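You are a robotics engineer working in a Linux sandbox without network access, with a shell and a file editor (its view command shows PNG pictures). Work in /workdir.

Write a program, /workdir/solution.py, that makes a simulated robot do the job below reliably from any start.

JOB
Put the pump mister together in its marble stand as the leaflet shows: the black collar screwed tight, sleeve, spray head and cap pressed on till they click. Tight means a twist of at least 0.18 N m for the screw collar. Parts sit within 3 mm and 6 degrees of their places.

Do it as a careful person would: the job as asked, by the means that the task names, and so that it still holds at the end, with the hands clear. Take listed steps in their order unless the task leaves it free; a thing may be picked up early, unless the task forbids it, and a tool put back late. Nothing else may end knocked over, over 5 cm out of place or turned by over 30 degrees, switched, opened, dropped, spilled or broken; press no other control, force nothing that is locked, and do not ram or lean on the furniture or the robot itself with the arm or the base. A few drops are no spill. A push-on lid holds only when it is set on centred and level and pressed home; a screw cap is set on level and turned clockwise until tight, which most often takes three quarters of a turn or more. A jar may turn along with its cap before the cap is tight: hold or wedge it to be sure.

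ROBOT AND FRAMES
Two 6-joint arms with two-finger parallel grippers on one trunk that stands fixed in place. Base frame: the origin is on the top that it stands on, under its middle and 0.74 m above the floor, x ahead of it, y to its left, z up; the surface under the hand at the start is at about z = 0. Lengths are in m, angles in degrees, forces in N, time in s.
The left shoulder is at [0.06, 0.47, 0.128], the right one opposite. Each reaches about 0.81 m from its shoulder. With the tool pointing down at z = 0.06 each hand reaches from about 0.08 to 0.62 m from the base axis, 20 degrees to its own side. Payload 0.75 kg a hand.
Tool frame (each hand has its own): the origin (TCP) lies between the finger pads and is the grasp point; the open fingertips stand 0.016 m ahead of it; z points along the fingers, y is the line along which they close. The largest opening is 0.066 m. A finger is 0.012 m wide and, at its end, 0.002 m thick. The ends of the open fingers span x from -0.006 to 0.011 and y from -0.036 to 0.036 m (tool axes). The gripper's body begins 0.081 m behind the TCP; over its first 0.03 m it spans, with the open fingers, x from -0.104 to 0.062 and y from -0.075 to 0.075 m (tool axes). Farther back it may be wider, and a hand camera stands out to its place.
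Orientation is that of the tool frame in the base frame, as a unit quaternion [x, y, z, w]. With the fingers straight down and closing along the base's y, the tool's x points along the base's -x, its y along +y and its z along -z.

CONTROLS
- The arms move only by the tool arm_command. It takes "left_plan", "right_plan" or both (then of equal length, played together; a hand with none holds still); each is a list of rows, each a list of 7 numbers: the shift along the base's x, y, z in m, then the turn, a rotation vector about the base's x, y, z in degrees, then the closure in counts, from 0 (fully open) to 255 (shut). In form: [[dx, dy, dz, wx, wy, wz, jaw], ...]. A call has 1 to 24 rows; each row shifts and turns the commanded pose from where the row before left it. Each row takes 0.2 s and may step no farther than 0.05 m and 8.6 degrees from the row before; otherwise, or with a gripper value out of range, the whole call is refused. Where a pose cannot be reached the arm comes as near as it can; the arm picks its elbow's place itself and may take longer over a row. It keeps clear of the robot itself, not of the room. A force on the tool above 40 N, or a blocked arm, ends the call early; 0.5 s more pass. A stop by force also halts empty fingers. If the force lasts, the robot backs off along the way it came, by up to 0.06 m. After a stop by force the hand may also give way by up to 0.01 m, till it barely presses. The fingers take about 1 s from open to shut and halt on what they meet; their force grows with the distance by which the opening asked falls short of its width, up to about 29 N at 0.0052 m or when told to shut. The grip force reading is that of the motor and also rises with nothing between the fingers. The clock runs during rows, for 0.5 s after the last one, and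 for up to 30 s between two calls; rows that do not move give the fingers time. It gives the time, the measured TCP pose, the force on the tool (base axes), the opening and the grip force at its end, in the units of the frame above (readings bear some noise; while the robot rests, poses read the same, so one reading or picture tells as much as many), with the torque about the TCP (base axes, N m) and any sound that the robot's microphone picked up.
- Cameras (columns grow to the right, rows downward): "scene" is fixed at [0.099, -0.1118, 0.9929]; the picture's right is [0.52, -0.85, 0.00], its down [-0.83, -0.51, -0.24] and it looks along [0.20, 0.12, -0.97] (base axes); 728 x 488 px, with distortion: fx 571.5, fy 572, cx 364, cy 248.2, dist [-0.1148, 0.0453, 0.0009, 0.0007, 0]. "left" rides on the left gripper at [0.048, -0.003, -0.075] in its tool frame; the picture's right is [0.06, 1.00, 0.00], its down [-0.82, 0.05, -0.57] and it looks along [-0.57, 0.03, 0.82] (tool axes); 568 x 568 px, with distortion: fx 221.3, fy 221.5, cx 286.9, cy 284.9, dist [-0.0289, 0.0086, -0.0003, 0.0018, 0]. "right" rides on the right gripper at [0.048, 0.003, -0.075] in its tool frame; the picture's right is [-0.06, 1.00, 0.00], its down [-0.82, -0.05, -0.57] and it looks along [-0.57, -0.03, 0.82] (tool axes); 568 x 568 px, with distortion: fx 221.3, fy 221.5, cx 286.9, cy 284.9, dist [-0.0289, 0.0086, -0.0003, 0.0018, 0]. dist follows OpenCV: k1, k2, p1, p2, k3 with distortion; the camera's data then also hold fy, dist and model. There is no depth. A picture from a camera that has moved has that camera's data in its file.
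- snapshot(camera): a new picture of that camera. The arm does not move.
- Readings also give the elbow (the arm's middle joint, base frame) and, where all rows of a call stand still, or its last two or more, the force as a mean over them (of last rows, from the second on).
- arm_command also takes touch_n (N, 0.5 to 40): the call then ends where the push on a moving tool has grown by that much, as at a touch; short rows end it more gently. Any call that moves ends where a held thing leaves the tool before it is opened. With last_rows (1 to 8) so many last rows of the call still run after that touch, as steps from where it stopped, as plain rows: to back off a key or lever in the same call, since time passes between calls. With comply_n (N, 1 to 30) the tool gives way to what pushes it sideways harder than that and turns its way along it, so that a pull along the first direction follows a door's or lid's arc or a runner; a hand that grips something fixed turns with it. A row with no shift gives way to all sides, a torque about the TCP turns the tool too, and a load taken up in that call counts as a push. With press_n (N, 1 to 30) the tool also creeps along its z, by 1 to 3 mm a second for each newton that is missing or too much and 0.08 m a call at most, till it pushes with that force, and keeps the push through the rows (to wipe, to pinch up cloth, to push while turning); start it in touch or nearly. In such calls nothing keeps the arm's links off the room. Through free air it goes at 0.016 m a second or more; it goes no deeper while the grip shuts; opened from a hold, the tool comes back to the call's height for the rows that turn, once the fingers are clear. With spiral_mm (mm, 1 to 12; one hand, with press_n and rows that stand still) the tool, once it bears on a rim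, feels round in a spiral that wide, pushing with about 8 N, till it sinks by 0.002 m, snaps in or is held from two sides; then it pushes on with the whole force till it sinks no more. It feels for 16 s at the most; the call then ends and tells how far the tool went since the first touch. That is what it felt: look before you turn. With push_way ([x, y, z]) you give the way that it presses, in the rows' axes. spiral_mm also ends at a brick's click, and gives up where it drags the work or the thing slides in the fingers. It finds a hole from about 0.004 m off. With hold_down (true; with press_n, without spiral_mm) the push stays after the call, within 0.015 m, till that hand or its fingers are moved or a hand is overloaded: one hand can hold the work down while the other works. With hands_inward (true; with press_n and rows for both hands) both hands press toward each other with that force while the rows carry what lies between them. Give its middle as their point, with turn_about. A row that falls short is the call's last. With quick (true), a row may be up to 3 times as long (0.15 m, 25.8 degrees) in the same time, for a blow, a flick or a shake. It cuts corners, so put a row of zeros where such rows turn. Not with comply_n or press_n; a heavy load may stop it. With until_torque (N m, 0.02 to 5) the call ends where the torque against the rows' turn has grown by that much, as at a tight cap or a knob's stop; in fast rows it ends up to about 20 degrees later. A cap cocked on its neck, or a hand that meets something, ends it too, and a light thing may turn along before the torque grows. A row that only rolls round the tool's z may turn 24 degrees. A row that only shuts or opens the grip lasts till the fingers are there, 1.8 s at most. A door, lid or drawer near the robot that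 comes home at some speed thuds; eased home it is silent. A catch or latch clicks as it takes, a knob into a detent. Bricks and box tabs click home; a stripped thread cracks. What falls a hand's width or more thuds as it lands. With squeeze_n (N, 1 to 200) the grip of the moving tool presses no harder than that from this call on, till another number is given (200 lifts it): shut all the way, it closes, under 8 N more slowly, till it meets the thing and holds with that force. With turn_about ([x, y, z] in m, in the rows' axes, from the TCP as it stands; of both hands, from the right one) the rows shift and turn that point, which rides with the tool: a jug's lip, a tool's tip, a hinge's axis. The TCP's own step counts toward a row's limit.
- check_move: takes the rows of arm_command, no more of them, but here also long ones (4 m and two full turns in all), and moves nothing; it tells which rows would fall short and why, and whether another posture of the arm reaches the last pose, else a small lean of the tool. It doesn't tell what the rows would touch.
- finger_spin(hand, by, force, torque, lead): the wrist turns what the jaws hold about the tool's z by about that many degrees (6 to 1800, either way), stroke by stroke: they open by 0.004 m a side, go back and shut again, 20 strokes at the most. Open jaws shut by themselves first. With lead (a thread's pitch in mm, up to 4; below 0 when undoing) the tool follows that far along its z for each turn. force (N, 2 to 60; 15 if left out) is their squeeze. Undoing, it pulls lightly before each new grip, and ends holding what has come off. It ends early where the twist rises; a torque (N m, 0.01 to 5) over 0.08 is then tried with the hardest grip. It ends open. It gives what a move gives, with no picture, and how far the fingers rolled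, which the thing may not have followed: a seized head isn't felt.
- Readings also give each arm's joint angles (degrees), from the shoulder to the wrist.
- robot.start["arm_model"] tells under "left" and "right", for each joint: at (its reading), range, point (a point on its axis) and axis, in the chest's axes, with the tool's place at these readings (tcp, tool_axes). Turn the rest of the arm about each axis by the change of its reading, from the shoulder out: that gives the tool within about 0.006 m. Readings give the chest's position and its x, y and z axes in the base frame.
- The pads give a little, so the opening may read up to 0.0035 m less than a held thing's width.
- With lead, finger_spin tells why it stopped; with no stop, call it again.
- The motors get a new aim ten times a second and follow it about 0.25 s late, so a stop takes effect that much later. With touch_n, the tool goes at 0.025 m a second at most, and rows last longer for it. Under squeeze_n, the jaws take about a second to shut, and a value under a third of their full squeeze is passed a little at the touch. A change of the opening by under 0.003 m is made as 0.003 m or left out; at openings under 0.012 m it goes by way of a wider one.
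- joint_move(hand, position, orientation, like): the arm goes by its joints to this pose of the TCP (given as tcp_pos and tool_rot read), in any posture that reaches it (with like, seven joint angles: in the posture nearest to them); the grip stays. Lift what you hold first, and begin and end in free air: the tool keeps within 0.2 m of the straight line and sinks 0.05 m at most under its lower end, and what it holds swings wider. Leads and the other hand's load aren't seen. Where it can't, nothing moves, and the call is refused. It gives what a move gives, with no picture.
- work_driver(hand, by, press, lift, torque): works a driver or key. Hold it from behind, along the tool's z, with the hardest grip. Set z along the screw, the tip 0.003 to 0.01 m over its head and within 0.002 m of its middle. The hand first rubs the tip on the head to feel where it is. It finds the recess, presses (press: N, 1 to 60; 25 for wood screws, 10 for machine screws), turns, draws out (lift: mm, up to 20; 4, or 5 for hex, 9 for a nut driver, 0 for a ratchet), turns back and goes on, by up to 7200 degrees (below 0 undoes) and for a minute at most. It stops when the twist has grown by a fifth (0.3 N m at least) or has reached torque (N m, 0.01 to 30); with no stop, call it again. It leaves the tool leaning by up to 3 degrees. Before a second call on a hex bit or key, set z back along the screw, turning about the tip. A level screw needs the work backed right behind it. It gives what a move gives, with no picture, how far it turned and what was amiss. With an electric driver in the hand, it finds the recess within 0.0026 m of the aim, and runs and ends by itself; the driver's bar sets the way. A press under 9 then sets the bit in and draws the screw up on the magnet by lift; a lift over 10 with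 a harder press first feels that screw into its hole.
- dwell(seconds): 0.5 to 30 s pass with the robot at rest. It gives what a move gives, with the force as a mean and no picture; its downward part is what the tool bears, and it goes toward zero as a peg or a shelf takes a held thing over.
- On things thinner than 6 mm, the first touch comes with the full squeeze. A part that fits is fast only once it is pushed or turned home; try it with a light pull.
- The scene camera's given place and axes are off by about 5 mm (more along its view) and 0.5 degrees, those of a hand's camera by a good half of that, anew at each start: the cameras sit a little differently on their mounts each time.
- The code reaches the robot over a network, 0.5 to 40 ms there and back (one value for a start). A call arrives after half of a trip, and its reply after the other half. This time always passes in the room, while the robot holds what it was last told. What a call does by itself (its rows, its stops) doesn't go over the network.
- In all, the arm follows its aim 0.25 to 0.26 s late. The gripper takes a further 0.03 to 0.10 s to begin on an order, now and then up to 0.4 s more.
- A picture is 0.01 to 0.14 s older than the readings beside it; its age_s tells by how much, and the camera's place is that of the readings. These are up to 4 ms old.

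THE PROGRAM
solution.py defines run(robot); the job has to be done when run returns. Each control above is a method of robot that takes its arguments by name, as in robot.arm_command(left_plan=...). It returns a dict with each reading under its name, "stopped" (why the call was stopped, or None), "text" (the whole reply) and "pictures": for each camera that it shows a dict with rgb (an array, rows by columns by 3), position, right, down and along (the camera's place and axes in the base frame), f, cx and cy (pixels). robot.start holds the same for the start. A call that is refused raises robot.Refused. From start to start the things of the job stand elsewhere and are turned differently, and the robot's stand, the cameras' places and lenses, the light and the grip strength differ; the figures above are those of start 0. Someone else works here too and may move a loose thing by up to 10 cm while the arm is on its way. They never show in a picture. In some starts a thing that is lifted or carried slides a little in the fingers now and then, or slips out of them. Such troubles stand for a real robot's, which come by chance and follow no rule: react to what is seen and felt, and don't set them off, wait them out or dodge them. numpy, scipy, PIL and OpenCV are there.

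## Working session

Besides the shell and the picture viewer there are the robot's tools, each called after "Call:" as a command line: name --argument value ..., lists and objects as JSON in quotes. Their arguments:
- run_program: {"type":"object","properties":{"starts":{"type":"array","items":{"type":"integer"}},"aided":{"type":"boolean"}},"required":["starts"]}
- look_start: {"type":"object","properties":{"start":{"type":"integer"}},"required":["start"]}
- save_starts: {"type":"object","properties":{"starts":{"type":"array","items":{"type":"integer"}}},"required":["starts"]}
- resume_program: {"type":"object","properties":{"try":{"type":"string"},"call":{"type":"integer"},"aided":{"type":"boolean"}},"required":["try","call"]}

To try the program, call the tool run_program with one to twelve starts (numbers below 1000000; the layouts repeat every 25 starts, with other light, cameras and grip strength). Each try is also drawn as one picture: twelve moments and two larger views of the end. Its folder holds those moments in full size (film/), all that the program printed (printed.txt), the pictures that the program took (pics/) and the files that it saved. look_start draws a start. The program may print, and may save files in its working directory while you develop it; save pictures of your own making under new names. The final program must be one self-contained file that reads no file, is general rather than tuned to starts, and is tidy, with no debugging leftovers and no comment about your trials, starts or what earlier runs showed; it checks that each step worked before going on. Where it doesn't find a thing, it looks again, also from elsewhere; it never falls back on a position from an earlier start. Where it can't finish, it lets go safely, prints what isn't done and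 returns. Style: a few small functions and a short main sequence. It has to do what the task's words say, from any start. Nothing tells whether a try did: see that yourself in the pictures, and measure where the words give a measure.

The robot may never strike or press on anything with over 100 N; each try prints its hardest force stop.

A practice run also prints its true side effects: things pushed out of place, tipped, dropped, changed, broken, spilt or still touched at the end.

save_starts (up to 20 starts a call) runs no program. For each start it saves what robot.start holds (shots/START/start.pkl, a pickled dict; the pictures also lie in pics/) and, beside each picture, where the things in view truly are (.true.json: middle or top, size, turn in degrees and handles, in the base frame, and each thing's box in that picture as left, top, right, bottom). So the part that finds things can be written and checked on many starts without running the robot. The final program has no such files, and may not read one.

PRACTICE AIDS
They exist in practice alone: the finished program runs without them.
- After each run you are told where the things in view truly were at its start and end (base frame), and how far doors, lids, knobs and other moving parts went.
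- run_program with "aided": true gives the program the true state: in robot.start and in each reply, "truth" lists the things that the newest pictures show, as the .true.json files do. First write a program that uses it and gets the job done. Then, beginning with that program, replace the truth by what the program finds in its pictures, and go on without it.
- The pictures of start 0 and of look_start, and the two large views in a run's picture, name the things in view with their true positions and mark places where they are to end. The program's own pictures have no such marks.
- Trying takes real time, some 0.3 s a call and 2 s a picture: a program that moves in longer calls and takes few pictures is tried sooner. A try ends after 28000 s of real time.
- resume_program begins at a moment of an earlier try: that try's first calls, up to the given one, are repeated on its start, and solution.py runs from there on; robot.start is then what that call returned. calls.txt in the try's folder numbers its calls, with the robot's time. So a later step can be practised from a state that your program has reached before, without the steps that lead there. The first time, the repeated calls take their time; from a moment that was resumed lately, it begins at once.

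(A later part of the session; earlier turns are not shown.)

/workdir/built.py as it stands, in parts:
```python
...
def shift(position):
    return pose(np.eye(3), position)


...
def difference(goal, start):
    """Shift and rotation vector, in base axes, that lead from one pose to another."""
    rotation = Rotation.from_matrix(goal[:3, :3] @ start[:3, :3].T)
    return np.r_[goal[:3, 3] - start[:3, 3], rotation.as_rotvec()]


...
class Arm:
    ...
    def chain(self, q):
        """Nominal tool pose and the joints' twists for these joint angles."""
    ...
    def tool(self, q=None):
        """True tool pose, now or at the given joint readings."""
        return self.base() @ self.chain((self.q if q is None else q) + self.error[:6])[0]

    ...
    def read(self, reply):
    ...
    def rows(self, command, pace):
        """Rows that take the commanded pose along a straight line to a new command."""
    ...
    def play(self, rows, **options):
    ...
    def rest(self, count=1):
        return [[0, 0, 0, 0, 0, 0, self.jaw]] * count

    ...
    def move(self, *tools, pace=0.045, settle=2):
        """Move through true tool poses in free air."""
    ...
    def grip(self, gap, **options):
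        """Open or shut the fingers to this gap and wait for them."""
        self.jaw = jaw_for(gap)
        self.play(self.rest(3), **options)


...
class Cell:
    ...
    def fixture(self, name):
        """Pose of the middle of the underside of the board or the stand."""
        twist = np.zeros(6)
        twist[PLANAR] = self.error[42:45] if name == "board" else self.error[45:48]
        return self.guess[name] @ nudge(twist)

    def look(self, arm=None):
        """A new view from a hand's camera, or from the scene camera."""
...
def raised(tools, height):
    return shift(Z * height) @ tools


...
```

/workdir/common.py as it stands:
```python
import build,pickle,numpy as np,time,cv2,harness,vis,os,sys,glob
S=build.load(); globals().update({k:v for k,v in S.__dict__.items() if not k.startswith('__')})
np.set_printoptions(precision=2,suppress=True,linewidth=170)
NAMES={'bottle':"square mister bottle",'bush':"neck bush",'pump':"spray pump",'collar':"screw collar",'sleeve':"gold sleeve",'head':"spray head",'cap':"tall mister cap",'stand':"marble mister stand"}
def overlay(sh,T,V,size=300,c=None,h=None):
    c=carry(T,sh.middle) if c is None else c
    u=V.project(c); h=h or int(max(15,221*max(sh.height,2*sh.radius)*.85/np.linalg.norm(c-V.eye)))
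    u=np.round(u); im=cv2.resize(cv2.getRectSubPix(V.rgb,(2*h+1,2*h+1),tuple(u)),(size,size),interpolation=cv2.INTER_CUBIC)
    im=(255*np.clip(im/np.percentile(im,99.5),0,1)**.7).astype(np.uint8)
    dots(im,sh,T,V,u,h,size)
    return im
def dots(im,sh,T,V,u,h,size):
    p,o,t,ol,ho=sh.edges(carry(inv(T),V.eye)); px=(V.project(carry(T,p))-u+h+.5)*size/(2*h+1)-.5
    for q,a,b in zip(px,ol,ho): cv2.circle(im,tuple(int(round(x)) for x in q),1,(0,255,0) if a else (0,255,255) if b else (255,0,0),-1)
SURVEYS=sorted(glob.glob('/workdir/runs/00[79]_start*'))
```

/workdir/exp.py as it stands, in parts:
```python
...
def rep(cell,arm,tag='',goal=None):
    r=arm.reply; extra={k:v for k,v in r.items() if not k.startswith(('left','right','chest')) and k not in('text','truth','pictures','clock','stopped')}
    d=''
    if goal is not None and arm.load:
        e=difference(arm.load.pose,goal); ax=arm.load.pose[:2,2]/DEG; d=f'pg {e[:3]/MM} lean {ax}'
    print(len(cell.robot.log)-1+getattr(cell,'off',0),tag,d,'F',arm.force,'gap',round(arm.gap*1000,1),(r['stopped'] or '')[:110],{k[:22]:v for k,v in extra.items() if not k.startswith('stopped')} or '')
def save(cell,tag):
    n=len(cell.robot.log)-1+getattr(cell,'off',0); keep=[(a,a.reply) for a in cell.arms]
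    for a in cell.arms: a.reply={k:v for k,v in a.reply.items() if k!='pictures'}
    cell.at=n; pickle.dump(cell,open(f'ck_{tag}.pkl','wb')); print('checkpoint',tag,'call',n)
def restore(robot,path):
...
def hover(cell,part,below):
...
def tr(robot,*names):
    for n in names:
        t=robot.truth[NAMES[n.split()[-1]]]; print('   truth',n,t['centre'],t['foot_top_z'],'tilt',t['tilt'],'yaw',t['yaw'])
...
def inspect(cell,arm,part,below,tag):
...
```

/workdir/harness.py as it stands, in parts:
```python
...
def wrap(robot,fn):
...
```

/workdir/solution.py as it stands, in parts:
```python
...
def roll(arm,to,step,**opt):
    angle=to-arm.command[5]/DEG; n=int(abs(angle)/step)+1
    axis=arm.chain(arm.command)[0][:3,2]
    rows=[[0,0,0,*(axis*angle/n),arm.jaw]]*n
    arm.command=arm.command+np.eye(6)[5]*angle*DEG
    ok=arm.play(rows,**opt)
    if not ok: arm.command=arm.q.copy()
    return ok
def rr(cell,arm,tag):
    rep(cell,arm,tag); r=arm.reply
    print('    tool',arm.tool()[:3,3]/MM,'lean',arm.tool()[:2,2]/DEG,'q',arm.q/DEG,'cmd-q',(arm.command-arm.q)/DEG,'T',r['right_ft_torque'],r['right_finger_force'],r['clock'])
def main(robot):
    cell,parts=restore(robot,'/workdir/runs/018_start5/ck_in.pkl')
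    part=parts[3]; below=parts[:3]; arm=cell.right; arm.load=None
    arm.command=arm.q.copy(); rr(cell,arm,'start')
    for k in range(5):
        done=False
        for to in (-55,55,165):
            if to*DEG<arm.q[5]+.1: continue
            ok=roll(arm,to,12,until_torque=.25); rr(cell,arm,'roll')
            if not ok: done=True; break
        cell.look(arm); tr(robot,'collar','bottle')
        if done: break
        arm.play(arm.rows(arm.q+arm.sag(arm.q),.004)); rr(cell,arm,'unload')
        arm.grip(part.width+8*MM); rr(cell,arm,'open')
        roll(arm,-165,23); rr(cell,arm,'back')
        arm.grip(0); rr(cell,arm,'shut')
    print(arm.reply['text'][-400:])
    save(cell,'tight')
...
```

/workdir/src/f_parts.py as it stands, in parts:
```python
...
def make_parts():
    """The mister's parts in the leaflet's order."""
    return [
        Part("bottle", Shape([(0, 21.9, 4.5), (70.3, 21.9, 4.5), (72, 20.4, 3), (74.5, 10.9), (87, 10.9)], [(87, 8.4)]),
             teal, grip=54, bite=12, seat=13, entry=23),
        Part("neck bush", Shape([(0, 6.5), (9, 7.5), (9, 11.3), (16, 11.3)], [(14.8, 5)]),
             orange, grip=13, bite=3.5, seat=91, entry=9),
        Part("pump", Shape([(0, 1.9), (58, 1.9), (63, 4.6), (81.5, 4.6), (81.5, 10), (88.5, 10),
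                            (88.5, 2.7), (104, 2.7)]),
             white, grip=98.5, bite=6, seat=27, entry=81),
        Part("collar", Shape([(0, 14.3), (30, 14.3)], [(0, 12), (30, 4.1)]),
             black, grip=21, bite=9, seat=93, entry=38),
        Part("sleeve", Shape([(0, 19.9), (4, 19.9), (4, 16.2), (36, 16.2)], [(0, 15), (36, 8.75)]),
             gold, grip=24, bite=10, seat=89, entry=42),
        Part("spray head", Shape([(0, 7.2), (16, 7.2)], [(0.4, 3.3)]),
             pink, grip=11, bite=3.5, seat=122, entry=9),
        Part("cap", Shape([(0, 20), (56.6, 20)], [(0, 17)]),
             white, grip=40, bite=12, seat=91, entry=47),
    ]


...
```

```bash
cd /workdir && cat runs/020_start5/dev.txt | cut -c1-330
```

```text
246 start  F [0.7 0.6 0.9] gap 28.0  
    tool [338.9  -61.04 132.43] lean [1.68 2.35] q [56.27 26.34 71.32 -0.54 78.31  1.69] cmd-q [0. 0. 0. 0. 0. 0.] T [-0.09, 0.04, 0.0] 30.6 342.4
247 roll  F [-4.9 -8.5 -4. ] gap 28.0  
    tool [340.01 -62.86 133.73] lean [2.3  1.51] q [56.44 26.38 71.01 -1.54 78.94 54.97] cmd-q [-0.18 -0.03  0.31  1.   -0.63  0.03] T [0.28, -0.12, 0.02] 31.5 343.9
248 roll  F [-5.3 -8.8 -2.6] gap 28.0  
    tool [338.5  -63.41 133.32] lean [ 0.53 -0.29] q [ 56.36  27.98  68.43  -1.07  82.4  164.57] cmd-q [-0.1  -1.63  2.89  0.53 -4.09  0.43] T [0.04, -0.16, 0.06] 31.1 346.4
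   truth collar [0.339, -0.063, 0.123] [0.107, 0.138] tilt 2 yaw -98.0
   truth bottle [0.34, -0.061, 0.071] [0.026, 0.115] tilt 2 yaw 180.0
250 unload  F [-6. -8. -4.] gap 28.0  
    tool [338.45 -62.96 143.68] lean [ 0.12 -1.29] q [ 56.49  28.66  65.31  -1.28  85.89 164.81] cmd-q [-0.12 -1.64  2.75  0.19 -3.43 -0.24] T [0.35, -0.13, 0.01] 30.6 348.6
251 open  F [-3.8 -6.7 -2.3] gap 37.2  
    tool [338.54 -63.37 143.78] lean [ 0.19 -1.38] q [ 56.49  28.63  65.35  -1.39  85.93 164.82] cmd-q [-0.13 -1.6   2.71  0.29 -3.47 -0.26] T [0.13, -0.01, 0.03] 0.1 349.7
252 back  F [-5.  -7.7 -2.4] gap 37.2  
    tool [339.82 -64.33 145.72] lean [-0.57 -1.24] q [  56.03   28.83   64.65   -0.69   86.73 -164.9 ] cmd-q [ 0.34 -1.8   3.41 -0.4  -4.28 -0.1 ] T [0.11, 0.0, 0.02] 0.1 353.2
253 shut  F [-4.7 -7.3  0.2] gap 28.4  
    tool [339.43 -63.84 145.71] lean [-0.46 -1.21] q [  56.13   28.8    64.7    -0.76   86.62 -165.05] cmd-q [ 0.24 -1.77  3.36 -0.33 -4.16  0.05] T [0.14, -0.05, -0.06] 31.3 354.5
254 roll  F [ 6.6 10.2  7. ] gap 28.4  
    tool [338.04 -59.95 144.19] lean [-0.05  1.16] q [ 56.11  27.64  66.9    0.23  83.4  -56.34] cmd-q [ 0.25 -0.61  1.16 -1.33 -0.94  1.34] T [-0.28, 0.12, 0.05] 30.7 357.1
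255 roll  F [-4.2 -5.6 -0.5] gap 28.4  
    tool [337.67 -61.31 144.22] lean [1.73 0.26] q [56.87 27.15 67.71 -1.77 82.84 54.87] cmd-q [-0.5  -0.12  0.35  0.68 -0.38  0.13] T [0.39, -0.07, 0.05] 30.9 359.7
256 roll  F [-6.2 -9.   1.2] gap 28.2  
    tool [337.67 -62.37 145.07] lean [ 0.35 -1.4 ] q [ 56.7   28.63  65.11  -1.53  86.1  164.37] cmd-q [-0.34 -1.6   2.95  0.44 -3.64  0.63] T [0.17, -0.2, 0.08] 30.7 362.2
   truth collar [0.339, -0.06, 0.121] [0.106, 0.136] tilt 1 yaw -65.0
   truth bottle [0.34, -0.06, 0.071] [0.027, 0.115] tilt 1 yaw 179.0
258 unload  F [ -6.5 -10.5  -4.8] gap 28.2  
    tool [337.72 -62.52 156.43] lean [ 0.17 -2.53] q [ 56.88  29.33  61.8   -2.    89.75 164.56] cmd-q [-0.18 -1.65  2.94  0.44 -3.58 -0.19] T [0.21, 0.02, 0.0] 31.0 364.3
259 open  F [-6.6 -9.8 -3.2] gap 37.2  
    tool [338.22 -62.52 157.13] lean [ 0.24 -2.62] q [ 56.87  29.43  61.51  -2.1   89.98 164.55] cmd-q [-0.17 -1.75  3.24  0.54 -3.82 -0.18] T [0.21, -0.02, -0.02] 0.1 365.6
260 back  F [ -6.7 -10.2  -3.3] gap 37.2  
    tool [338.49 -63.49 157.77] lean [-0.72 -2.16] q [  56.37   29.39   61.43   -1.07   90.23 -164.74] cmd-q [ 0.34 -1.72  3.31 -0.49 -4.07 -0.26] T [0.17, -0.09, -0.02] 0.2 369.1
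261 shut  F [-6.6 -9.  -0.2] gap 4.8  
    tool [338.81 -62.49 157.96] lean [-0.57 -2.23] q [  56.47   29.61   61.03   -1.23   90.39 -164.86] cmd-q [ 0.24 -1.94  3.71 -0.33 -4.22 -0.14] T [0.17, -0.04, -0.02] 30.4 370.8
262 roll  F [ 6.1 10.7  8.2] gap 4.4  
    tool [338.52 -58.41 157.53] lean [0.01 0.01] q [ 56.45  28.56  62.82  -0.46  87.47 -56.22] cmd-q [ 0.26 -0.89  1.92 -1.1  -1.3   1.22] T [-0.2, 0.05, 0.0] 30.6 373.4
263 roll  F [-5.8 -9.1 -0.6] gap 4.4  
    tool [339.12 -62.06 158.66] lean [ 1.74 -0.89] q [56.94 27.74 63.98 -2.41 86.93 54.98] cmd-q [-0.24 -0.07  0.76  0.85 -0.76  0.02] T [0.29, -0.1, 0.01] 31.1 375.9
264 roll  F [ -7.3 -10.6   0. ] gap 4.4  
    tool [337.83 -62.41 158.33] lean [ 0.17 -2.53] q [ 56.88  29.35  61.39  -2.    90.13 164.55] cmd-q [-0.17 -1.68  3.35  0.44 -3.96  0.45] T [0.14, -0.17, 0.03] 30.8 378.4
   truth collar [0.34, -0.061, 0.119] [0.104, 0.134] tilt 0 yaw -64.0
   truth bottle [0.34, -0.061, 0.068] [0.025, 0.112] tilt 0 yaw 180.0
266 unload  F [ -7.7 -11.7  -5.1] gap 4.4  
    tool [338.9  -61.85 170.93] lean [-0.39 -3.91] q [ 56.93  30.95  56.38  -2.3   95.02 164.6 ] cmd-q [-0.05 -2.55  4.65  0.28 -4.82 -0.05] T [0.22, 0.0, 0.01] 30.9 380.5
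267 open  F [-0.3  1.2  1.6] gap 36.4  
    tool [339.6  -61.35 170.71] lean [-0.1  -3.71] q [ 56.95  30.86  56.56  -2.43  94.61 164.54] cmd-q [-0.07 -2.46  4.47  0.4  -4.4   0.  ] T [-0.24, 0.05, -0.02] 0.1 382.0
268 back  F [ -7.5 -10.5  -4.5] gap 36.4  
    tool [338.77 -62.94 170.91] lean [-0.72 -3.14] q [  56.6    30.28   57.48   -1.62   94.12 -164.86] cmd-q [ 0.28 -1.88  3.55 -0.41 -3.92 -0.14] T [0.18, -0.1, 0.03] 0.0 385.5
269 shut  F [-4.4 -6.5 -1.9] gap 0.0  
    tool [338.88 -62.54 171.12] lean [-0.67 -3.25] q [  56.65   30.43   57.18   -1.72   94.33 -165.18] cmd-q [ 0.22 -2.04  3.86 -0.31 -4.13  0.18] T [0.13, -0.04, -0.01] 22.1 387.2
270 roll  F [ 7.7 12.9  3.3] gap 0.0  
    tool [338.85 -59.37 161.37] lean [-0.83 -2.05] q [ 56.53  30.26  59.3   -0.91  91.48 -55.91] cmd-q [ 0.34 -1.86  1.73 -1.12 -1.28  0.91] T [-0.12, 0.19, 0.0] 21.9 389.8
271 roll  F [-1.5 -3.1 -4.1] gap 0.0  
    tool [338.87 -61.92 162.71] lean [ 1.09 -3.19] q [57.26 29.63 60.13 -3.12 91.18 54.93] cmd-q [-0.39 -1.23  0.9   1.09 -0.98  0.07] T [0.13, -0.14, 0.01] 22.3 392.6
272 roll  F [ -6.9 -10.7  -4. ] gap 0.0  
    tool [337.71 -61.55 171.72] lean [-0.05 -3.97] q [ 57.18  30.72  56.61  -2.6   94.88 164.51] cmd-q [-0.31 -2.32  4.42  0.57 -4.68  0.49] T [0.12, -0.18, 0.02] 21.7 395.1
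   truth collar [0.34, -0.06, 0.119] [0.104, 0.133] tilt 0 yaw -64.0
   truth bottle [0.34, -0.06, 0.069] [0.025, 0.112] tilt 0 yaw 180.0
274 unload  F [-6.7 -9.9 -4.7] gap 0.0  
    tool [338.97 -61.19 183.19] lean [-0.37 -4.9 ] q [ 57.19  32.1   52.13  -2.87  98.93 164.32] cmd-q [-0.   -2.34  4.12  0.24 -3.97  0.19] T [0.19, -0.04, 0.04] 22.3 397.6
275 open  F [-5.7 -9.2 -5.4] gap 37.0  
    tool [339.07 -61.59 183.39] lean [-0.3  -4.99] q [ 57.19  32.07  52.15  -2.98  98.98 164.31] cmd-q [-0.01 -2.31  4.09  0.35 -4.02  0.2 ] T [0.19, 0.0, 0.03] 0.0 399.3
276 back  F [-4.4 -5.3 -1.2] gap 37.0  
    tool [339.76 -62.47 184.53] lean [-1.   -4.96] q [  56.84   32.36   51.44   -2.4    99.76 -165.12] cmd-q [ 0.35 -2.6   4.81 -0.23 -4.8   0.12] T [-0.02, 0.03, 0.0] 0.0 402.8
277 shut  F [-3.1 -5.6 -2.5] gap 0.0  
    tool [339.37 -61.67 184.62] lean [-0.88 -4.93] q [  56.96   32.39   51.36   -2.47   99.71 -165.37] cmd-q [ 0.23 -2.63  4.89 -0.16 -4.74  0.37] T [0.16, 0.0, -0.01] 24.4 404.3
278 roll  F [ 7.  11.4  2.1] gap 0.0  
    tool [338.73 -58.71 174.26] lean [-1.15 -3.36] q [ 56.77  31.63  54.57  -1.36  96.1  -55.94] cmd-q [ 0.41 -1.87  1.68 -1.27 -1.14  0.94] T [-0.03, 0.1, 0.04] 24.6 406.9
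279 roll  F [-2.8 -3.9 -5.2] gap 0.0  
    tool [339.03 -62.45 176.9 ] lean [ 0.66 -4.57] q [57.37 30.89 55.37 -3.52 96.08 54.66] cmd-q [-0.19 -1.13  0.88  0.89 -1.11  0.34] T [0.17, -0.06, 0.04] 24.2 409.4
280 roll  F [ -7.3 -11.5  -5.3] gap 0.0  
    tool [337.59 -60.98 184.9 ] lean [-0.32 -5.15] q [ 57.4   32.17  51.7   -3.04  99.5  164.42] cmd-q [-0.22 -2.41  4.55  0.41 -4.53  0.58] T [0.1, -0.17, 0.07] 24.7 411.9
   truth collar [0.34, -0.06, 0.119] [0.104, 0.133] tilt 0 yaw -64.0
   truth bottle [0.34, -0.06, 0.069] [0.025, 0.112] tilt 0 yaw 180.0
282 unload  F [ -8.6 -13.   -5.9] gap 0.0  
    tool [338.67 -61.7  198.68] lean [-0.74 -6.15] q [ 57.33  33.83  46.26  -3.3  104.33 164.39] cmd-q [ 0.07 -2.62  5.08  0.22 -4.75  0.03] T [0.22, -0.05, 0.05] 23.9 414.4
283 open  F [-6.  -9.9 -5.3] gap 37.0  
    tool [339.07 -61.81 198.78] lean [-0.57 -6.17] q [ 57.35  33.79  46.31  -3.45 104.24 164.12] cmd-q [ 0.05 -2.59  5.03  0.38 -4.66  0.29] T [0.16, 0.0, -0.02] 0.0 416.1
284 back  F [ -7.5 -11.8  -5.6] gap 37.0  
    tool [339.96 -62.1  197.6 ] lean [-1.23 -6.02] q [  57.     34.07   46.04   -2.83  104.45 -164.86] cmd-q [ 0.4  -2.87  5.3  -0.25 -4.87 -0.14] T [0.22, -0.05, -0.02] 0.1 419.6
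285 shut  F [ -7.4 -12.3  -5. ] gap 0.0  
    tool [340.17 -61.6  198.01] lean [-1.18 -6.13] q [  57.05   34.33   45.52   -2.94  104.78 -165.1 ] cmd-q [ 0.35 -3.13  5.82 -0.14 -5.2   0.1 ] T [0.22, -0.05, 0.02] 24.9 421.3
 -5.0]
right_mean force: [-7.88, -12.16, -5.78]
right_ft_torque: [0.22, -0.05, 0.02]
right_finger_gap: 0.0
right_finger_force: 24.9
right_joint angles: [57.1, 34.2, 0.0, 45.7, -3.0, 104.6, -165.2]
right_elbow: [0.179, -0.287, 0.3431]
right joints allow a turn about the tool's z of: [340.0, -10.0]
chest position: [-0.0, -0.0002, 0.128]
chest axes: [[1.0, 0.0, 0.0], [0.0, 1.0, 0.0], [0.0, 0.0, 1.0]]
checkpoint tight call 285
calls 40 real 76
```

```bash
cd /workdir && python3 - <<'E'
s=open('solution.py').read()
s=s.replace("    if not ok: arm.command=arm.q.copy()\n","").replace("arm.command=arm.q.copy(); rr","arm.command=arm.q+arm.sag(arm.q); rr")
s=s.replace("        arm.play(arm.rows(arm.q+arm.sag(arm.q),.004)); rr(cell,arm,'unload')\n","")
s=s.replace("""'cmd-q',(arm.command-arm.q)/DEG""","""'cmd-q',(arm.command-arm.q-arm.sag(arm.q))/DEG""").replace("'q',arm.q/DEG,","'q6',round(arm.q[5]/DEG),")
s=s.replace("rep(cell,arm,tag); r=arm.reply","r=arm.reply").replace("print('    tool'","print(len(cell.robot.log)-1+cell.off,tag,r['stopped'] or '','F',arm.force,arm.gap,'tool'")
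open('solution.py','w').write(s)
E
```

```text
(no output)
```

Call:
resume_program --try "018_start5" --call 246 --aided true

```text
start 5: the program ran to its end; ended at 387 s after 24 calls; force stops 0; side effects: mister collar is still touched; picture: runs/021_start5/film.png
truly, at the start (base frame, m): square mister bottle middle [0.21, 0.079, 0.056], turned -145.0 degrees; neck bush middle [0.415, 0.145, 0.02], turned -156.0 degrees; spray pump middle [0.425, 0.065, 0.07], turned 90.0 degrees; screw collar middle [0.433, -0.341, 0.015], turned 27.0 degrees; gold sleeve middle [0.457, -0.094, 0.03], turned 138.0 degrees; spray head middle [0.291, -0.321, 0.008], turned -127.0 degrees; tall mister cap middle [0.323, -0.172, 0.041], turned -153.0 degrees; marble mister stand middle [0.34, -0.06, 0.03], turned -90.0 degrees; mister work board middle [0.35, -0.06, 0.049], turned -90.0 degrees; mister leaflet middle [0.61, -0.06, 0.133], turned -90.0 degrees; black sock tray middle [0.285, -0.525, 0.018], turned -90.0 degrees
truly, at the end (base frame, m): square mister bottle middle [0.34, -0.061, 0.07], turned -179.0 degrees; neck bush middle [0.341, -0.062, 0.112], turned -179.0 degrees; spray pump middle [0.34, -0.061, 0.092], turned 84.0 degrees; screw collar middle [0.341, -0.062, 0.116], turned 57.0 degrees; gold sleeve middle [0.457, -0.094, 0.03], turned 138.0 degrees; tall mister cap middle [0.323, -0.172, 0.041], turned -153.0 degrees; marble mister stand middle [0.34, -0.06, 0.03], turned -90.0 degrees; mister work board middle [0.35, -0.06, 0.049], turned -90.0 degrees; mister leaflet middle [0.61, -0.06, 0.133], turned -90.0 degrees
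```

```bash
cd /workdir && cat runs/021_start5/dev.txt | cut -c1-400
```

```text
246 start  F [0.7 0.6 0.9] 0.028 tool [338.9  -61.04 132.43] lean [1.68 2.35] q6 2 cmd-q [ 0.  0. -0.  0. -0.  0.] T [-0.09, 0.04, 0.0] 30.6 342.4
247 roll  F [2.3 2.  3.5] 0.028 tool [340.78 -63.04 132.43] lean [1.82 2.21] q6 54 cmd-q [ 0.24  0.08 -0.17  0.24 -0.01  0.92] T [-0.45, -0.03, 0.04] 31.5 343.9
248 roll  F [4.3 5.7 2.8] 0.0282 tool [340.09 -61.54 131.11] lean [1.83 2.62] q6 164 cmd-q [ 0.16  0.05 -0.53 -0.02  0.52  0.73] T [-0.21, 0.12, 0.06] 31.1 346.4
   truth collar [0.341, -0.06, 0.121] [0.106, 0.136] tilt 1 yaw -98.0
   truth bottle [0.341, -0.06, 0.069] [0.025, 0.113] tilt 1 yaw 180.0
250 open  F [ 0.  -0.8  0.1] 0.0372 tool [340.09 -61.54 131.12] lean [1.75 2.54] q6 165 cmd-q [ 0.17 -0.03 -0.39 -0.04  0.35  0.34] T [0.04, -0.06, 0.03] 0.1 347.8
251 back  F [4.6 5.  1.2] 0.0372 tool [340.31 -60.65 132.49] lean [2.2  2.55] q6 -164 cmd-q [-0.02  0.02 -0.22  0.31  0.39 -0.79] T [-0.16, 0.13, -0.04] 0.1 351.3
252 shut  F [3.4 5.3 2. ] 0.028 tool [340.21 -60.56 130.89] lean [2.14 2.68] q6 -165 cmd-q [ 0.02  0.02 -0.53  0.18  0.78  0.13] T [-0.21, 0.01, -0.01] 30.7 352.6
253 roll  F [-1.9 -4.3  0.2] 0.0278 tool [340.07 -64.05 130.84] lean [1.88 1.91] q6 -56 cmd-q [ 0.15  0.14 -0.57  0.36  0.11  0.57] T [-0.06, -0.04, 0.06] 31.0 355.1
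254 roll  F [-1.6 -3.4 -0.4] 0.0276 tool [340.76 -64.04 130.84] lean [1.59 2.21] q6 54 cmd-q [ 0.38  0.11 -0.53  0.04  0.18  0.98] T [-0.12, -0.15, 0.05] 31.4 357.6
255 roll  F [ 0.  -0.5 -0.2] 0.0276 tool [339.09 -62.25 130.13] lean [1.79 2.3 ] q6 164 cmd-q [ 0.05  0.05 -0.71  0.13  0.4   0.5 ] T [0.03, 0.08, 0.05] 31.0 360.1
   truth collar [0.34, -0.062, 0.12] [0.104, 0.135] tilt 2 yaw -63.0
   truth bottle [0.34, -0.061, 0.07] [0.026, 0.114] tilt 2 yaw 179.0
257 open  F [2.1 2.9 1.7] 0.0364 tool [339.49 -62.06 130.21] lean [2.05 2.32] q6 165 cmd-q [-0.01  0.09 -0.77  0.35  0.59 -0.07] T [-0.14, 0.19, 0.0] 0.0 361.5
258 back  F [2.2 4.1 0.3] 0.0364 tool [340.51 -60.75 132.7 ] lean [2.24 2.45] q6 -164 cmd-q [-0.03 -0.03 -0.1   0.4   0.25 -0.56] T [-0.06, -0.04, -0.01] 0.0 365.0
259 shut  F [5.5 7.7 3.9] 0.0276 tool [340.51 -60.65 132.29] lean [2.18 2.57] q6 -165 cmd-q [ 0.01 -0.   -0.21  0.28  0.41 -0.03] T [-0.28, 0.04, 0.01] 30.8 366.3
260 roll  F [-1.6 -5.   0.6] 0.0276 tool [340.18 -63.55 132.13] lean [2.04 1.94] q6 -55 cmd-q [ 0.07  0.16 -0.36  0.48 -0.    0.48] T [0.01, -0.03, 0.04] 30.9 368.8
261 roll  F [1.5 2.2 2. ] 0.0276 tool [341.17 -63.64 132.02] lean [1.82 2.33] q6 54 cmd-q [ 0.34  0.19 -0.44  0.17  0.24  0.8 ] T [-0.29, -0.04, 0.06] 31.6 371.3
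262 roll  F [2.5 3.3 2.7] 0.0276 tool [339.89 -62.04 131.72] lean [1.81 2.46] q6 164 cmd-q [ 0.14  0.07 -0.44  0.06  0.26  0.55] T [-0.32, 0.14, 0.03] 30.4 373.8
   truth collar [0.341, -0.061, 0.118] [0.103, 0.133] tilt 1 yaw -31.0
   truth bottle [0.341, -0.06, 0.07] [0.026, 0.114] tilt 1 yaw 180.0
264 open  F [-1.8 -3.2 -2.1] 0.0364 tool [339.99 -61.84 131.82] lean [1.83 2.45] q6 165 cmd-q [ 0.13  0.03 -0.35  0.08  0.21  0.03] T [0.14, -0.1, 0.02] 0.1 375.2
265 back  F [1.5 0.5 0.5] 0.0364 tool [340.1  -61.25 132.5 ] lean [2.09 2.52] q6 -165 cmd-q [ 0.03  0.09 -0.32  0.23  0.33 -0.47] T [-0.07, 0.12, -0.03] 0.1 378.7
266 shut  F [1.4 1.8 0.6] 0.0276 tool [340.   -61.25 132.5 ] lean [2.07 2.53] q6 -165 cmd-q [ 0.03  0.1  -0.34  0.21  0.34 -0.  ] T [-0.2, -0.02, -0.01] 30.9 380.0
267 roll  F [-1.7 -3.   0.4] 0.0276 tool [340.28 -63.64 132.43] lean [1.85 2.07] q6 -56 cmd-q [ 0.19  0.17 -0.32  0.24 -0.05  0.64] T [-0.18, -0.02, 0.11] 31.2 382.5
268 roll  F [ 1.2 -0.7  1.7] 0.0276 tool [341.56 -64.04 132.02] lean [1.82 2.32] q6 54 cmd-q [ 0.41  0.22 -0.47  0.17  0.25  0.75] T [-0.43, 0.02, 0.03] 31.4 385.0
269 roll stopped in row 7 (right hand): the torque grew by the amount asked; the commanded pose is now the measured one F [-3.9 -3.7 -0.6] 0.0278 tool [338.88 -62.84 131.95] lean [1.6 2.2] q6 113 cmd-q [ 0. -0. -0.  0.  0.  0.] T [0.13, -0.03, -0.22] 31.2 386.9
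   truth collar [0.341, -0.062, 0.116] [0.1, 0.131] tilt 2 yaw 57.0
   truth bottle [0.34, -0.061, 0.07] [0.025, 0.114] tilt 2 yaw -179.0
t_finger_force: 31.2
right_joint angles: [56.1, 26.2, 0.0, 71.8, -0.5, 78.2, 112.5]
right_elbow: [0.1631, -0.3162, 0.3709]
right joints allow a turn about the tool's z of: [60.0, -280.0]
chest position: [-0.0, -0.0002, 0.128]
chest axes: [[1.0, 0.0, 0.0], [0.0, 1.0, 0.0], [0.0, 0.0, 1.0]]
stopped in row 7 (right hand): the torque grew by the amount asked; the commanded pose is now the measured one
checkpoint tight call 270
calls 25 real 50
```

```bash
cd /workdir && python3 - <<'E'
s=open('solution.py').read()
i=s.index('def main')
s=s[:i]+'''def main(robot):
    cell,parts=restore(robot,'/workdir/runs/021_start5/ck_tight.pkl')
    part=parts[3]; below=parts[:3]; arm=cell.right; arm.load=None
    def show(tag):
        r=arm.reply; extra={k:v for k,v in r.items() if not k.startswith(('left','right','chest')) and k not in('text','truth','pictures','clock','stopped')}
        print(tag,'cmd',round(arm.command[5]/DEG,1),'q6',round(arm.q[5]/DEG,1),'Tz',r['right_ft_torque'][2],'gap',arm.gap,extra)
    for k in range(30):
        axis=arm.chain(arm.command)[0][:3,2]; arm.command=arm.command+np.eye(6)[5]*1.5*DEG
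        arm.play([[0,0,0,*(axis*1.5),arm.jaw]]+arm.rest(1)); show(k)
        if k%4==3:
            cell.look(arm); tr(robot,'collar','bottle')
def run(robot): harness.wrap(robot,main)
'''
open('solution.py','w').write(s)
E
```

```text
(no output)
```

Call:
resume_program --try "021_start5" --call 270 --aided true

```text
start 5: the program ran to its end; ended at 415 s after 37 calls; force stops 0; side effects: mister collar is still touched; picture: runs/022_start5/film.png
truly, at the start (base frame, m): square mister bottle middle [0.21, 0.079, 0.056], turned -145.0 degrees; neck bush middle [0.415, 0.145, 0.02], turned -156.0 degrees; spray pump middle [0.425, 0.065, 0.07], turned 90.0 degrees; screw collar middle [0.433, -0.341, 0.015], turned 27.0 degrees; gold sleeve middle [0.457, -0.094, 0.03], turned 138.0 degrees; spray head middle [0.291, -0.321, 0.008], turned -127.0 degrees; tall mister cap middle [0.323, -0.172, 0.041], turned -153.0 degrees; marble mister stand middle [0.34, -0.06, 0.03], turned -90.0 degrees; mister work board middle [0.35, -0.06, 0.049], turned -90.0 degrees; mister leaflet middle [0.61, -0.06, 0.133], turned -90.0 degrees; black sock tray middle [0.285, -0.525, 0.018], turned -90.0 degrees
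truly, at the end (base frame, m): square mister bottle middle [0.339, -0.062, 0.07], turned 179.0 degrees; neck bush middle [0.338, -0.065, 0.113], turned 177.0 degrees; spray pump middle [0.339, -0.063, 0.093], turned 79.0 degrees; screw collar middle [0.338, -0.065, 0.116], turned 48.0 degrees; gold sleeve middle [0.457, -0.094, 0.03], turned 138.0 degrees; spray head middle [0.291, -0.321, 0.008], turned -127.0 degrees; tall mister cap middle [0.323, -0.172, 0.041], turned -153.0 degrees; marble mister stand middle [0.34, -0.06, 0.03], turned -91.0 degrees; mister work board middle [0.35, -0.06, 0.049], turned -90.0 degrees; mister leaflet middle [0.61, -0.06, 0.133], turned -90.0 degrees
```

```bash
cd /workdir && cat runs/022_start5/dev.txt | cut -c1-400
```

```text
0 cmd 114.1 q6 112.3 Tz -0.03 gap 0.0276 {}
1 cmd 115.6 q6 113.3 Tz 0.03 gap 0.0276 {}
2 cmd 117.1 q6 113.8 Tz 0.25 gap 0.0276 {}
3 cmd 118.6 q6 114.2 Tz 0.42 gap 0.0276 {}
   truth collar [0.341, -0.062, 0.116] [0.1, 0.131] tilt 2 yaw 55.0
   truth bottle [0.341, -0.061, 0.07] [0.025, 0.114] tilt 2 yaw 179.0
4 cmd 120.1 q6 115.3 Tz 0.45 gap 0.0276 {}
5 cmd 121.6 q6 116.6 Tz 0.46 gap 0.0276 {}
6 cmd 123.1 q6 118.5 Tz 0.46 gap 0.0278 {}
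7 cmd 124.6 q6 120.0 Tz 0.45 gap 0.0278 {}
   truth collar [0.34, -0.062, 0.115] [0.1, 0.131] tilt 2 yaw 53.0
   truth bottle [0.34, -0.061, 0.069] [0.025, 0.114] tilt 2 yaw 179.0
8 cmd 126.1 q6 121.7 Tz 0.48 gap 0.0278 {}
9 cmd 127.6 q6 123.4 Tz 0.41 gap 0.0278 {}
10 cmd 129.1 q6 125.0 Tz 0.41 gap 0.0278 {}
11 cmd 130.6 q6 126.7 Tz 0.41 gap 0.028 {}
   truth collar [0.339, -0.063, 0.115] [0.1, 0.131] tilt 2 yaw 52.0
   truth bottle [0.34, -0.061, 0.069] [0.025, 0.114] tilt 2 yaw 179.0
12 cmd 132.1 q6 129.5 Tz 0.16 gap 0.0276 {}
13 cmd 133.6 q6 129.9 Tz 0.36 gap 0.0276 {}
14 cmd 135.1 q6 130.8 Tz 0.39 gap 0.0276 {}
15 cmd 136.6 q6 131.8 Tz 0.48 gap 0.0276 {}
   truth collar [0.339, -0.063, 0.115] [0.1, 0.131] tilt 2 yaw 52.0
   truth bottle [0.34, -0.061, 0.07] [0.025, 0.114] tilt 2 yaw 179.0
16 cmd 138.1 q6 134.7 Tz 0.19 gap 0.0272 {}
17 cmd 139.6 q6 135.8 Tz 0.31 gap 0.0272 {}
18 cmd 141.1 q6 137.1 Tz 0.33 gap 0.027 {}
19 cmd 142.6 q6 138.7 Tz 0.33 gap 0.0268 {}
   truth collar [0.339, -0.064, 0.116] [0.1, 0.132] tilt 3 yaw 51.0
   truth bottle [0.34, -0.062, 0.07] [0.025, 0.115] tilt 3 yaw 179.0
20 cmd 144.1 q6 139.9 Tz 0.32 gap 0.0268 {}
21 cmd 145.6 q6 141.4 Tz 0.41 gap 0.0268 {}
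22 cmd 147.1 q6 142.9 Tz 0.4 gap 0.027 {}
23 cmd 148.6 q6 145.0 Tz 0.3 gap 0.0266 {}
   truth collar [0.338, -0.065, 0.116] [0.1, 0.132] tilt 4 yaw 51.0
   truth bottle [0.339, -0.062, 0.07] [0.025, 0.115] tilt 4 yaw 180.0
24 cmd 150.1 q6 145.2 Tz 0.47 gap 0.0266 {}
25 cmd 151.6 q6 146.1 Tz 0.55 gap 0.0264 {}
26 cmd 153.1 q6 147.0 Tz 0.64 gap 0.0264 {}
27 cmd 154.6 q6 148.5 Tz 0.68 gap 0.0264 {}
   truth collar [0.338, -0.065, 0.116] [0.1, 0.132] tilt 4 yaw 49.0
   truth bottle [0.339, -0.062, 0.07] [0.025, 0.116] tilt 4 yaw 179.0
28 cmd 156.1 q6 149.8 Tz 0.75 gap 0.0264 {}
29 cmd 157.6 q6 150.8 Tz 0.75 gap 0.0264 {}
calls 38 real 53
```

```bash
cd /workdir && sed -i 's/black, grip=21, bite=9, seat=93, entry=38/black, grip=21, bite=9, seat=88.5, entry=42.5/; s/gold, grip=24, bite=10, seat=89, entry=42/gold, grip=24, bite=10, seat=86, entry=33/' src/f_parts.py && python3 - <<'E'
s=open('solution.py').read()
i=s.index('def main')
s=s[:i]+'''def main(robot):
    cell,parts=restore(robot,'/workdir/runs/021_start5/ck_tight.pkl')
    part=parts[3]; below=parts[:3]; arm=cell.right; arm.load=None
    roll(arm,arm.command[5]/DEG+7,4); rr(cell,arm,'twist')
    arm.grip(part.width+10*MM); rr(cell,arm,'open')
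    part.pose=cell.fixture('stand')@shift(Z*part.seat*MM)
    t=raised(arm.tool(),.05); arm.move(raised(arm.tool(),.02),t); print('after lift',difference(arm.tool(),t)/MM)
    inspect(cell,arm,part,below,'collar'); tr(robot,'collar','bottle'); part.pose=cell.fixture('stand')@shift(Z*part.seat*MM); save(cell,'collar')
    part=parts[4]; below=parts[:4]
    arm,goal=hover(cell,part,below); save(cell,'hover'); tr(robot,'sleeve','collar')
    arm.play(arm.rest(3),press_n=28,spiral_mm=4,push_way=[0,0,-1]); rep(cell,arm,'press',goal); print(arm.reply['text'][-500:],arm.reply['clock'])
    cell.look(arm); tr(robot,'sleeve','bottle'); save(cell,'press')
def run(robot): harness.wrap(robot,main)
'''
open('solution.py','w').write(s)
E
```

```text
(no output)
```

Call:
resume_program --try "021_start5" --call 270 --aided true

```text
start 5: the program ran to its end; ended at 442 s after 32 calls; force stops 0; side effects: mister sleeve is still touched; picture: runs/023_start5/film.png
truly, at the start (base frame, m): square mister bottle middle [0.21, 0.079, 0.056], turned -145.0 degrees; neck bush middle [0.415, 0.145, 0.02], turned -156.0 degrees; spray pump middle [0.425, 0.065, 0.07], turned 90.0 degrees; screw collar middle [0.433, -0.341, 0.015], turned 27.0 degrees; gold sleeve middle [0.457, -0.094, 0.03], turned 138.0 degrees; spray head middle [0.291, -0.321, 0.008], turned -127.0 degrees; tall mister cap middle [0.323, -0.172, 0.041], turned -153.0 degrees; marble mister stand middle [0.34, -0.06, 0.03], turned -90.0 degrees; mister work board middle [0.35, -0.06, 0.049], turned -90.0 degrees; mister leaflet middle [0.61, -0.06, 0.133], turned -90.0 degrees; black sock tray middle [0.285, -0.525, 0.018], turned -90.0 degrees
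truly, at the end (base frame, m): square mister bottle middle [0.341, -0.061, 0.069], turned 180.0 degrees; spray pump middle [0.34, -0.062, 0.091], turned 83.0 degrees; screw collar middle [0.34, -0.063, 0.115], turned 56.0 degrees; gold sleeve middle [0.34, -0.063, 0.116], turned 135.0 degrees; spray head middle [0.291, -0.321, 0.008], turned -127.0 degrees; tall mister cap middle [0.323, -0.172, 0.041], turned -153.0 degrees; marble mister stand middle [0.34, -0.06, 0.03], turned -90.0 degrees; mister work board middle [0.35, -0.06, 0.049], turned -90.0 degrees; mister leaflet middle [0.61, -0.06, 0.133], turned -90.0 degrees
```

```bash
cd /workdir && cat runs/023_start5/dev.txt | cut -c1-500
```

```text
271 twist  F [-2.  -1.  -0.8] 0.0276 tool [339.19 -62.74 131.74] lean [1.75 2.09] q6 115 cmd-q [-0.05 -0.06  0.06  0.19 -0.    4.81] T [-0.04, 0.04, 0.49] 31.4 387.9
272 open  F [-1.4 -0.6 -0.3] 0.0386 tool [339.29 -62.74 131.83] lean [1.79 2.17] q6 118 cmd-q [-0.04 -0.01 -0.02  0.18  0.1   1.64] T [0.03, 0.07, -0.02] 0.0 389.2
after lift [ 1.64  0.67 -5.39 -7.98  2.21 27.05]
   inspected (np.float64(0.7654248720133779), np.float64(33.38586055923787)) [np.float64(0.71)] [ 0.    0.04 -1.95] pose [339.28 -59.81  98.55] lean [ 0.02 -0.  ]
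   truth collar [0.34, -0.06, 0.114] [0.1, 0.129] tilt 0 yaw 56.0
   truth bottle [0.34, -0.06, 0.069] [0.025, 0.112] tilt 0 yaw 180.0
checkpoint collar call 274
sleeve right True pitch 0.0
284 taken  F [-1.  -0.3 -5.3] gap 32.2  
286 hover pg [-0.39  0.65 46.84] lean [-0.01 -0.04] F [ 7.5 12.7  3.6] gap 32.2  
291 sunk pg [ 0.26  0.07 39.42] lean [-0.21 -0.14] F [ 7.8 10.7  3.1] gap 32.2  
   measured 0.73 [-1.34 -1.09  1.09] [-0.09  0.04 -0.01] anchor [(0.68, array([-0.08, -0.56, -0.33]))] pose [338.2  -60.87 138.52]
292 measured pg [-1.08 -1.02 40.52] lean [-0.17 -0.05] F [ 7.8 10.7  3.1] gap 32.2  
299 sunk pg [ 0.65 -0.45 34.11] lean [-0.06 -0.27] F [3.5 4.7 3.2] gap 32.2  
   measured 0.76 [1.6  0.03 1.3 ] [-0.27  0.23  0.04] anchor [(0.65, array([ 1.33, -0.07,  0.43]))] pose [341.53 -60.27 133.41]
300 measured pg [ 2.25 -0.42 35.41] lean [0.17 0.  ] F [3.5 4.7 3.2] gap 32.2  
checkpoint hover call 300
   truth sleeve [0.341, -0.06, 0.149] [0.131, 0.167] tilt 0 yaw 135.0
   truth collar [0.34, -0.06, 0.114] [0.1, 0.129] tilt 0 yaw 56.0
301 press pg [ 1.38 -3.25  1.98] lean [-0.52 -1.65] F [2.4 3.6 7.9] gap 32.2  {'the right tool went si': [-0.001, -0.0037, -0.0003]}

right_ft_force: [2.4, 3.6, 7.9]
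right_mean force: [0.07, 0.57, 10.56]
right_ft_torque: [0.37, -0.06, 0.03]
right_finger_gap: 0.0322
right_finger_force: 31.0
right_joint angles: [55.7, 27.9, 0.0, 70.4, 0.2, 79.5, 0.2]
right_elbow: [0.1689, -0.311, 0.3649]
right joints allow a turn about the tool's z of: [170.0, -170.0]
the right tool went since the first touch: [-0.001, -0.0037, -0.0003]
chest position: [-0.0, -0.0002, 0.128]
chest axes: [[1.0, 0.0, 0.0001], [0.0, 1.0, 0.0], [-0.0001, 0.0, 1.0]] 441.6
   truth sleeve [0.34, -0.063, 0.116] [0.098, 0.135] tilt 2 yaw 135.0
   truth bottle [0.341, -0.061, 0.069] [0.025, 0.113] tilt 2 yaw 180.0
checkpoint press call 302
calls 33 real 54
```

```bash
cd /workdir && sed -i 's/seat=88.5, entry=42.5/seat=87.5, entry=43.5/' src/f_parts.py && python3 - <<'E'
s=open('solution.py').read()
i=s.index('def main')
s=s[:i]+'''def main(robot):
    cell,parts=restore(robot,'/workdir/runs/023_start5/ck_press.pkl')
    part=parts[4]; below=parts[:4]; arm=cell.right; goal=cell.fixture('stand')@shift(Z*part.seat*MM)
    arm.command=arm.q+arm.sag(arm.q)
    for f in (10,15,20,25,30):
        arm.play(arm.rest(6),press_n=f,push_way=[0,0,-1]); rep(cell,arm,f'press{f}',goal); print(arm.reply['right_mean force'],arm.reply['text'][-100:],arm.reply['clock'])
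        cell.look(arm); tr(robot,'sleeve','bottle')
    arm.play(arm.rest(3)); rep(cell,arm,'rest',goal)
    save(cell,'press')
def run(robot): harness.wrap(robot,main)
'''
open('solution.py','w').write(s)
E
```

```text
(no output)
```

Call:
resume_program --try "023_start5" --call 302 --aided true

```text
start 5: the program ran to its end; ended at 451 s after 11 calls; force stops 0; side effects: mister sleeve is still touched; picture: runs/024_start5/film.png
truly, at the start (base frame, m): square mister bottle middle [0.21, 0.079, 0.056], turned -145.0 degrees; neck bush middle [0.415, 0.145, 0.02], turned -156.0 degrees; spray pump middle [0.425, 0.065, 0.07], turned 90.0 degrees; screw collar middle [0.433, -0.341, 0.015], turned 27.0 degrees; gold sleeve middle [0.457, -0.094, 0.03], turned 138.0 degrees; spray head middle [0.291, -0.321, 0.008], turned -127.0 degrees; tall mister cap middle [0.323, -0.172, 0.041], turned -153.0 degrees; marble mister stand middle [0.34, -0.06, 0.03], turned -90.0 degrees; mister work board middle [0.35, -0.06, 0.049], turned -90.0 degrees; mister leaflet middle [0.61, -0.06, 0.133], turned -90.0 degrees; black sock tray middle [0.285, -0.525, 0.018], turned -90.0 degrees
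truly, at the end (base frame, m): square mister bottle middle [0.341, -0.06, 0.068], turned 180.0 degrees; spray pump middle [0.341, -0.06, 0.091], turned 83.0 degrees; screw collar middle [0.341, -0.06, 0.114], turned 56.0 degrees; gold sleeve middle [0.341, -0.06, 0.115], turned 136.0 degrees; spray head middle [0.291, -0.321, 0.008], turned -127.0 degrees; tall mister cap middle [0.323, -0.172, 0.041], turned -153.0 degrees; marble mister stand middle [0.34, -0.06, 0.03], turned -90.0 degrees; mister work board middle [0.35, -0.06, 0.049], turned -90.0 degrees; mister leaflet middle [0.61, -0.06, 0.133], turned -90.0 degrees
```

```bash
cd /workdir && cat runs/024_start5/dev.txt | cut -c1-500
```

```text
303 press10 pg [ 1.42 -3.14  1.57] lean [-0.62 -1.7 ] F [ 4.3  6.6 14.2] gap 32.2  
[4.62, 7.5, 12.95] ition: [-0.0, -0.0002, 0.128]
chest axes: [[1.0, 0.0, 0.0001], [0.0, 1.0, 0.0], [-0.0001, 0.0, 1.0]] 443.4
   truth sleeve [0.34, -0.063, 0.116] [0.098, 0.135] tilt 2 yaw 135.0
   truth bottle [0.34, -0.061, 0.069] [0.025, 0.113] tilt 2 yaw 180.0
305 press15 pg [ 1.64 -2.04  1.05] lean [-0.87 -1.96] F [ 5.2  8.5 18.7] gap 32.2  
[5.07, 8.3, 17.24] ition: [-0.0, -0.0002, 0.128]
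chest axes: [[1.0, 0.0, 0.0002], [0.0, 1.0, 0.0], [-0.0002, 0.0, 1.0]] 445.1
   truth sleeve [0.34, -0.062, 0.116] [0.098, 0.134] tilt 1 yaw 135.0
   truth bottle [0.34, -0.061, 0.069] [0.025, 0.112] tilt 1 yaw 180.0
307 press20 pg [ 1.72 -0.65 -0.11] lean [-1.28 -2.68] F [ 3.2  6.7 22.7] gap 32.2  {'heard': 'snap'}
[4.43, 7.78, 20.76] , -0.0002, 0.128]
chest axes: [[1.0, 0.0, 0.0002], [0.0, 1.0, 0.0], [-0.0002, 0.0, 1.0]]
heard: snap 446.8
   truth sleeve [0.34, -0.061, 0.115] [0.097, 0.133] tilt 0 yaw 136.0
   truth bottle [0.34, -0.06, 0.068] [0.025, 0.112] tilt 0 yaw 180.0
309 press25 pg [ 2.17 -0.48 -3.42] lean [-1.43 -2.89] F [ 2.1  4.  25.1] gap 32.2  
[2.76, 5.1, 25.52] ition: [-0.0, -0.0002, 0.128]
chest axes: [[1.0, 0.0, 0.0003], [0.0, 1.0, 0.0], [-0.0003, 0.0, 1.0]] 448.5
   truth sleeve [0.341, -0.06, 0.115] [0.097, 0.132] tilt 0 yaw 136.0
   truth bottle [0.341, -0.06, 0.068] [0.025, 0.112] tilt 0 yaw 180.0
311 press30 pg [ 2.58 -0.18 -3.75] lean [-1.68 -3.15] F [-0.3  2.  32.3] gap 32.2  
[1.25, 3.4, 33.23] [-0.0, -0.0002, 0.128]
chest axes: [[1.0, 0.0, 0.0004], [0.0, 1.0, -0.0001], [-0.0004, 0.0001, 1.0]] 450.3
   truth sleeve [0.341, -0.06, 0.115] [0.097, 0.133] tilt 0 yaw 135.0
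   truth bottle [0.341, -0.06, 0.068] [0.025, 0.112] tilt 0 yaw 180.0
313 rest pg [ 2.58 -0.08 -3.65] lean [-1.68 -3.15] F [-0.7  1.7 31.8] gap 32.2  
checkpoint press call 313
calls 12 real 23
```

```bash
cd /workdir && sed -i 's/seat=86, entry=33/seat=85, entry=32.5/' src/f_parts.py && cat >> exp.py <<'E'
def press(cell,arm,goal,f,n=8,tag='',**opt):
    arm.play(arm.rest(n),press_n=f,push_way=[0,0,-1],**opt); rep(cell,arm,f'press{f}{tag}',goal)
E
python3 - <<'E'
s=open('solution.py').read()
i=s.index('def main')
s=s[:i]+'''def main(robot):
    cell,parts=restore(robot,'/workdir/runs/024_start5/ck_press.pkl')
    part=parts[4]; below=parts[:4]; arm=cell.right; goal=cell.fixture('stand')@shift(Z*part.seat*MM)
    press(cell,arm,goal,1,10); press(cell,arm,goal,1,5)
    arm.command=arm.q+arm.sag(arm.q)
    arm.grip(part.width+10*MM); rep(cell,arm,'open',goal); arm.load=None
    part.pose=goal
    t=raised(arm.tool(),.05); arm.move(raised(arm.tool(),.02),t); print('after lift',difference(arm.tool(),t)/MM)
    inspect(cell,arm,part,below,'sleeve'); tr(robot,'sleeve','bottle'); part.pose=goal; save(cell,'sleeve')
    part=parts[5]; below=parts[:5]
    arm,goal=hover(cell,part,below); save(cell,'hover'); tr(robot,'head','pump')
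    press(cell,arm,goal,4,8)
    cell.look(arm); tr(robot,'head','bottle'); save(cell,'press')
def run(robot): harness.wrap(robot,main)
'''
open('solution.py','w').write(s)
E
```

```text
(no output)
```

Call:
resume_program --try "024_start5" --call 313 --aided true

```text
start 5: the program ran to its end; ended at 486 s after 23 calls; force stops 0; side effects: mister button is still touched; picture: runs/025_start5/film.png
truly, at the start (base frame, m): square mister bottle middle [0.21, 0.079, 0.056], turned -145.0 degrees; neck bush middle [0.415, 0.145, 0.02], turned -156.0 degrees; spray pump middle [0.425, 0.065, 0.07], turned 90.0 degrees; screw collar middle [0.433, -0.341, 0.015], turned 27.0 degrees; gold sleeve middle [0.457, -0.094, 0.03], turned 138.0 degrees; spray head middle [0.291, -0.321, 0.008], turned -127.0 degrees; tall mister cap middle [0.323, -0.172, 0.041], turned -153.0 degrees; marble mister stand middle [0.34, -0.06, 0.03], turned -90.0 degrees; mister work board middle [0.35, -0.06, 0.049], turned -90.0 degrees; mister leaflet middle [0.61, -0.06, 0.133], turned -90.0 degrees; black sock tray middle [0.285, -0.525, 0.018], turned -90.0 degrees
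truly, at the end (base frame, m): square mister bottle middle [0.34, -0.06, 0.068], turned 180.0 degrees; spray pump middle [0.34, -0.06, 0.091], turned 83.0 degrees; screw collar middle [0.34, -0.06, 0.114], turned 56.0 degrees; gold sleeve middle [0.34, -0.06, 0.115], turned 136.0 degrees; spray head middle [0.34, -0.06, 0.149], turned -108.0 degrees; tall mister cap middle [0.323, -0.172, 0.041], turned -153.0 degrees; marble mister stand middle [0.34, -0.06, 0.03], turned -90.0 degrees; mister work board middle [0.35, -0.06, 0.049], turned -90.0 degrees; mister leaflet middle [0.61, -0.06, 0.133], turned -90.0 degrees
```

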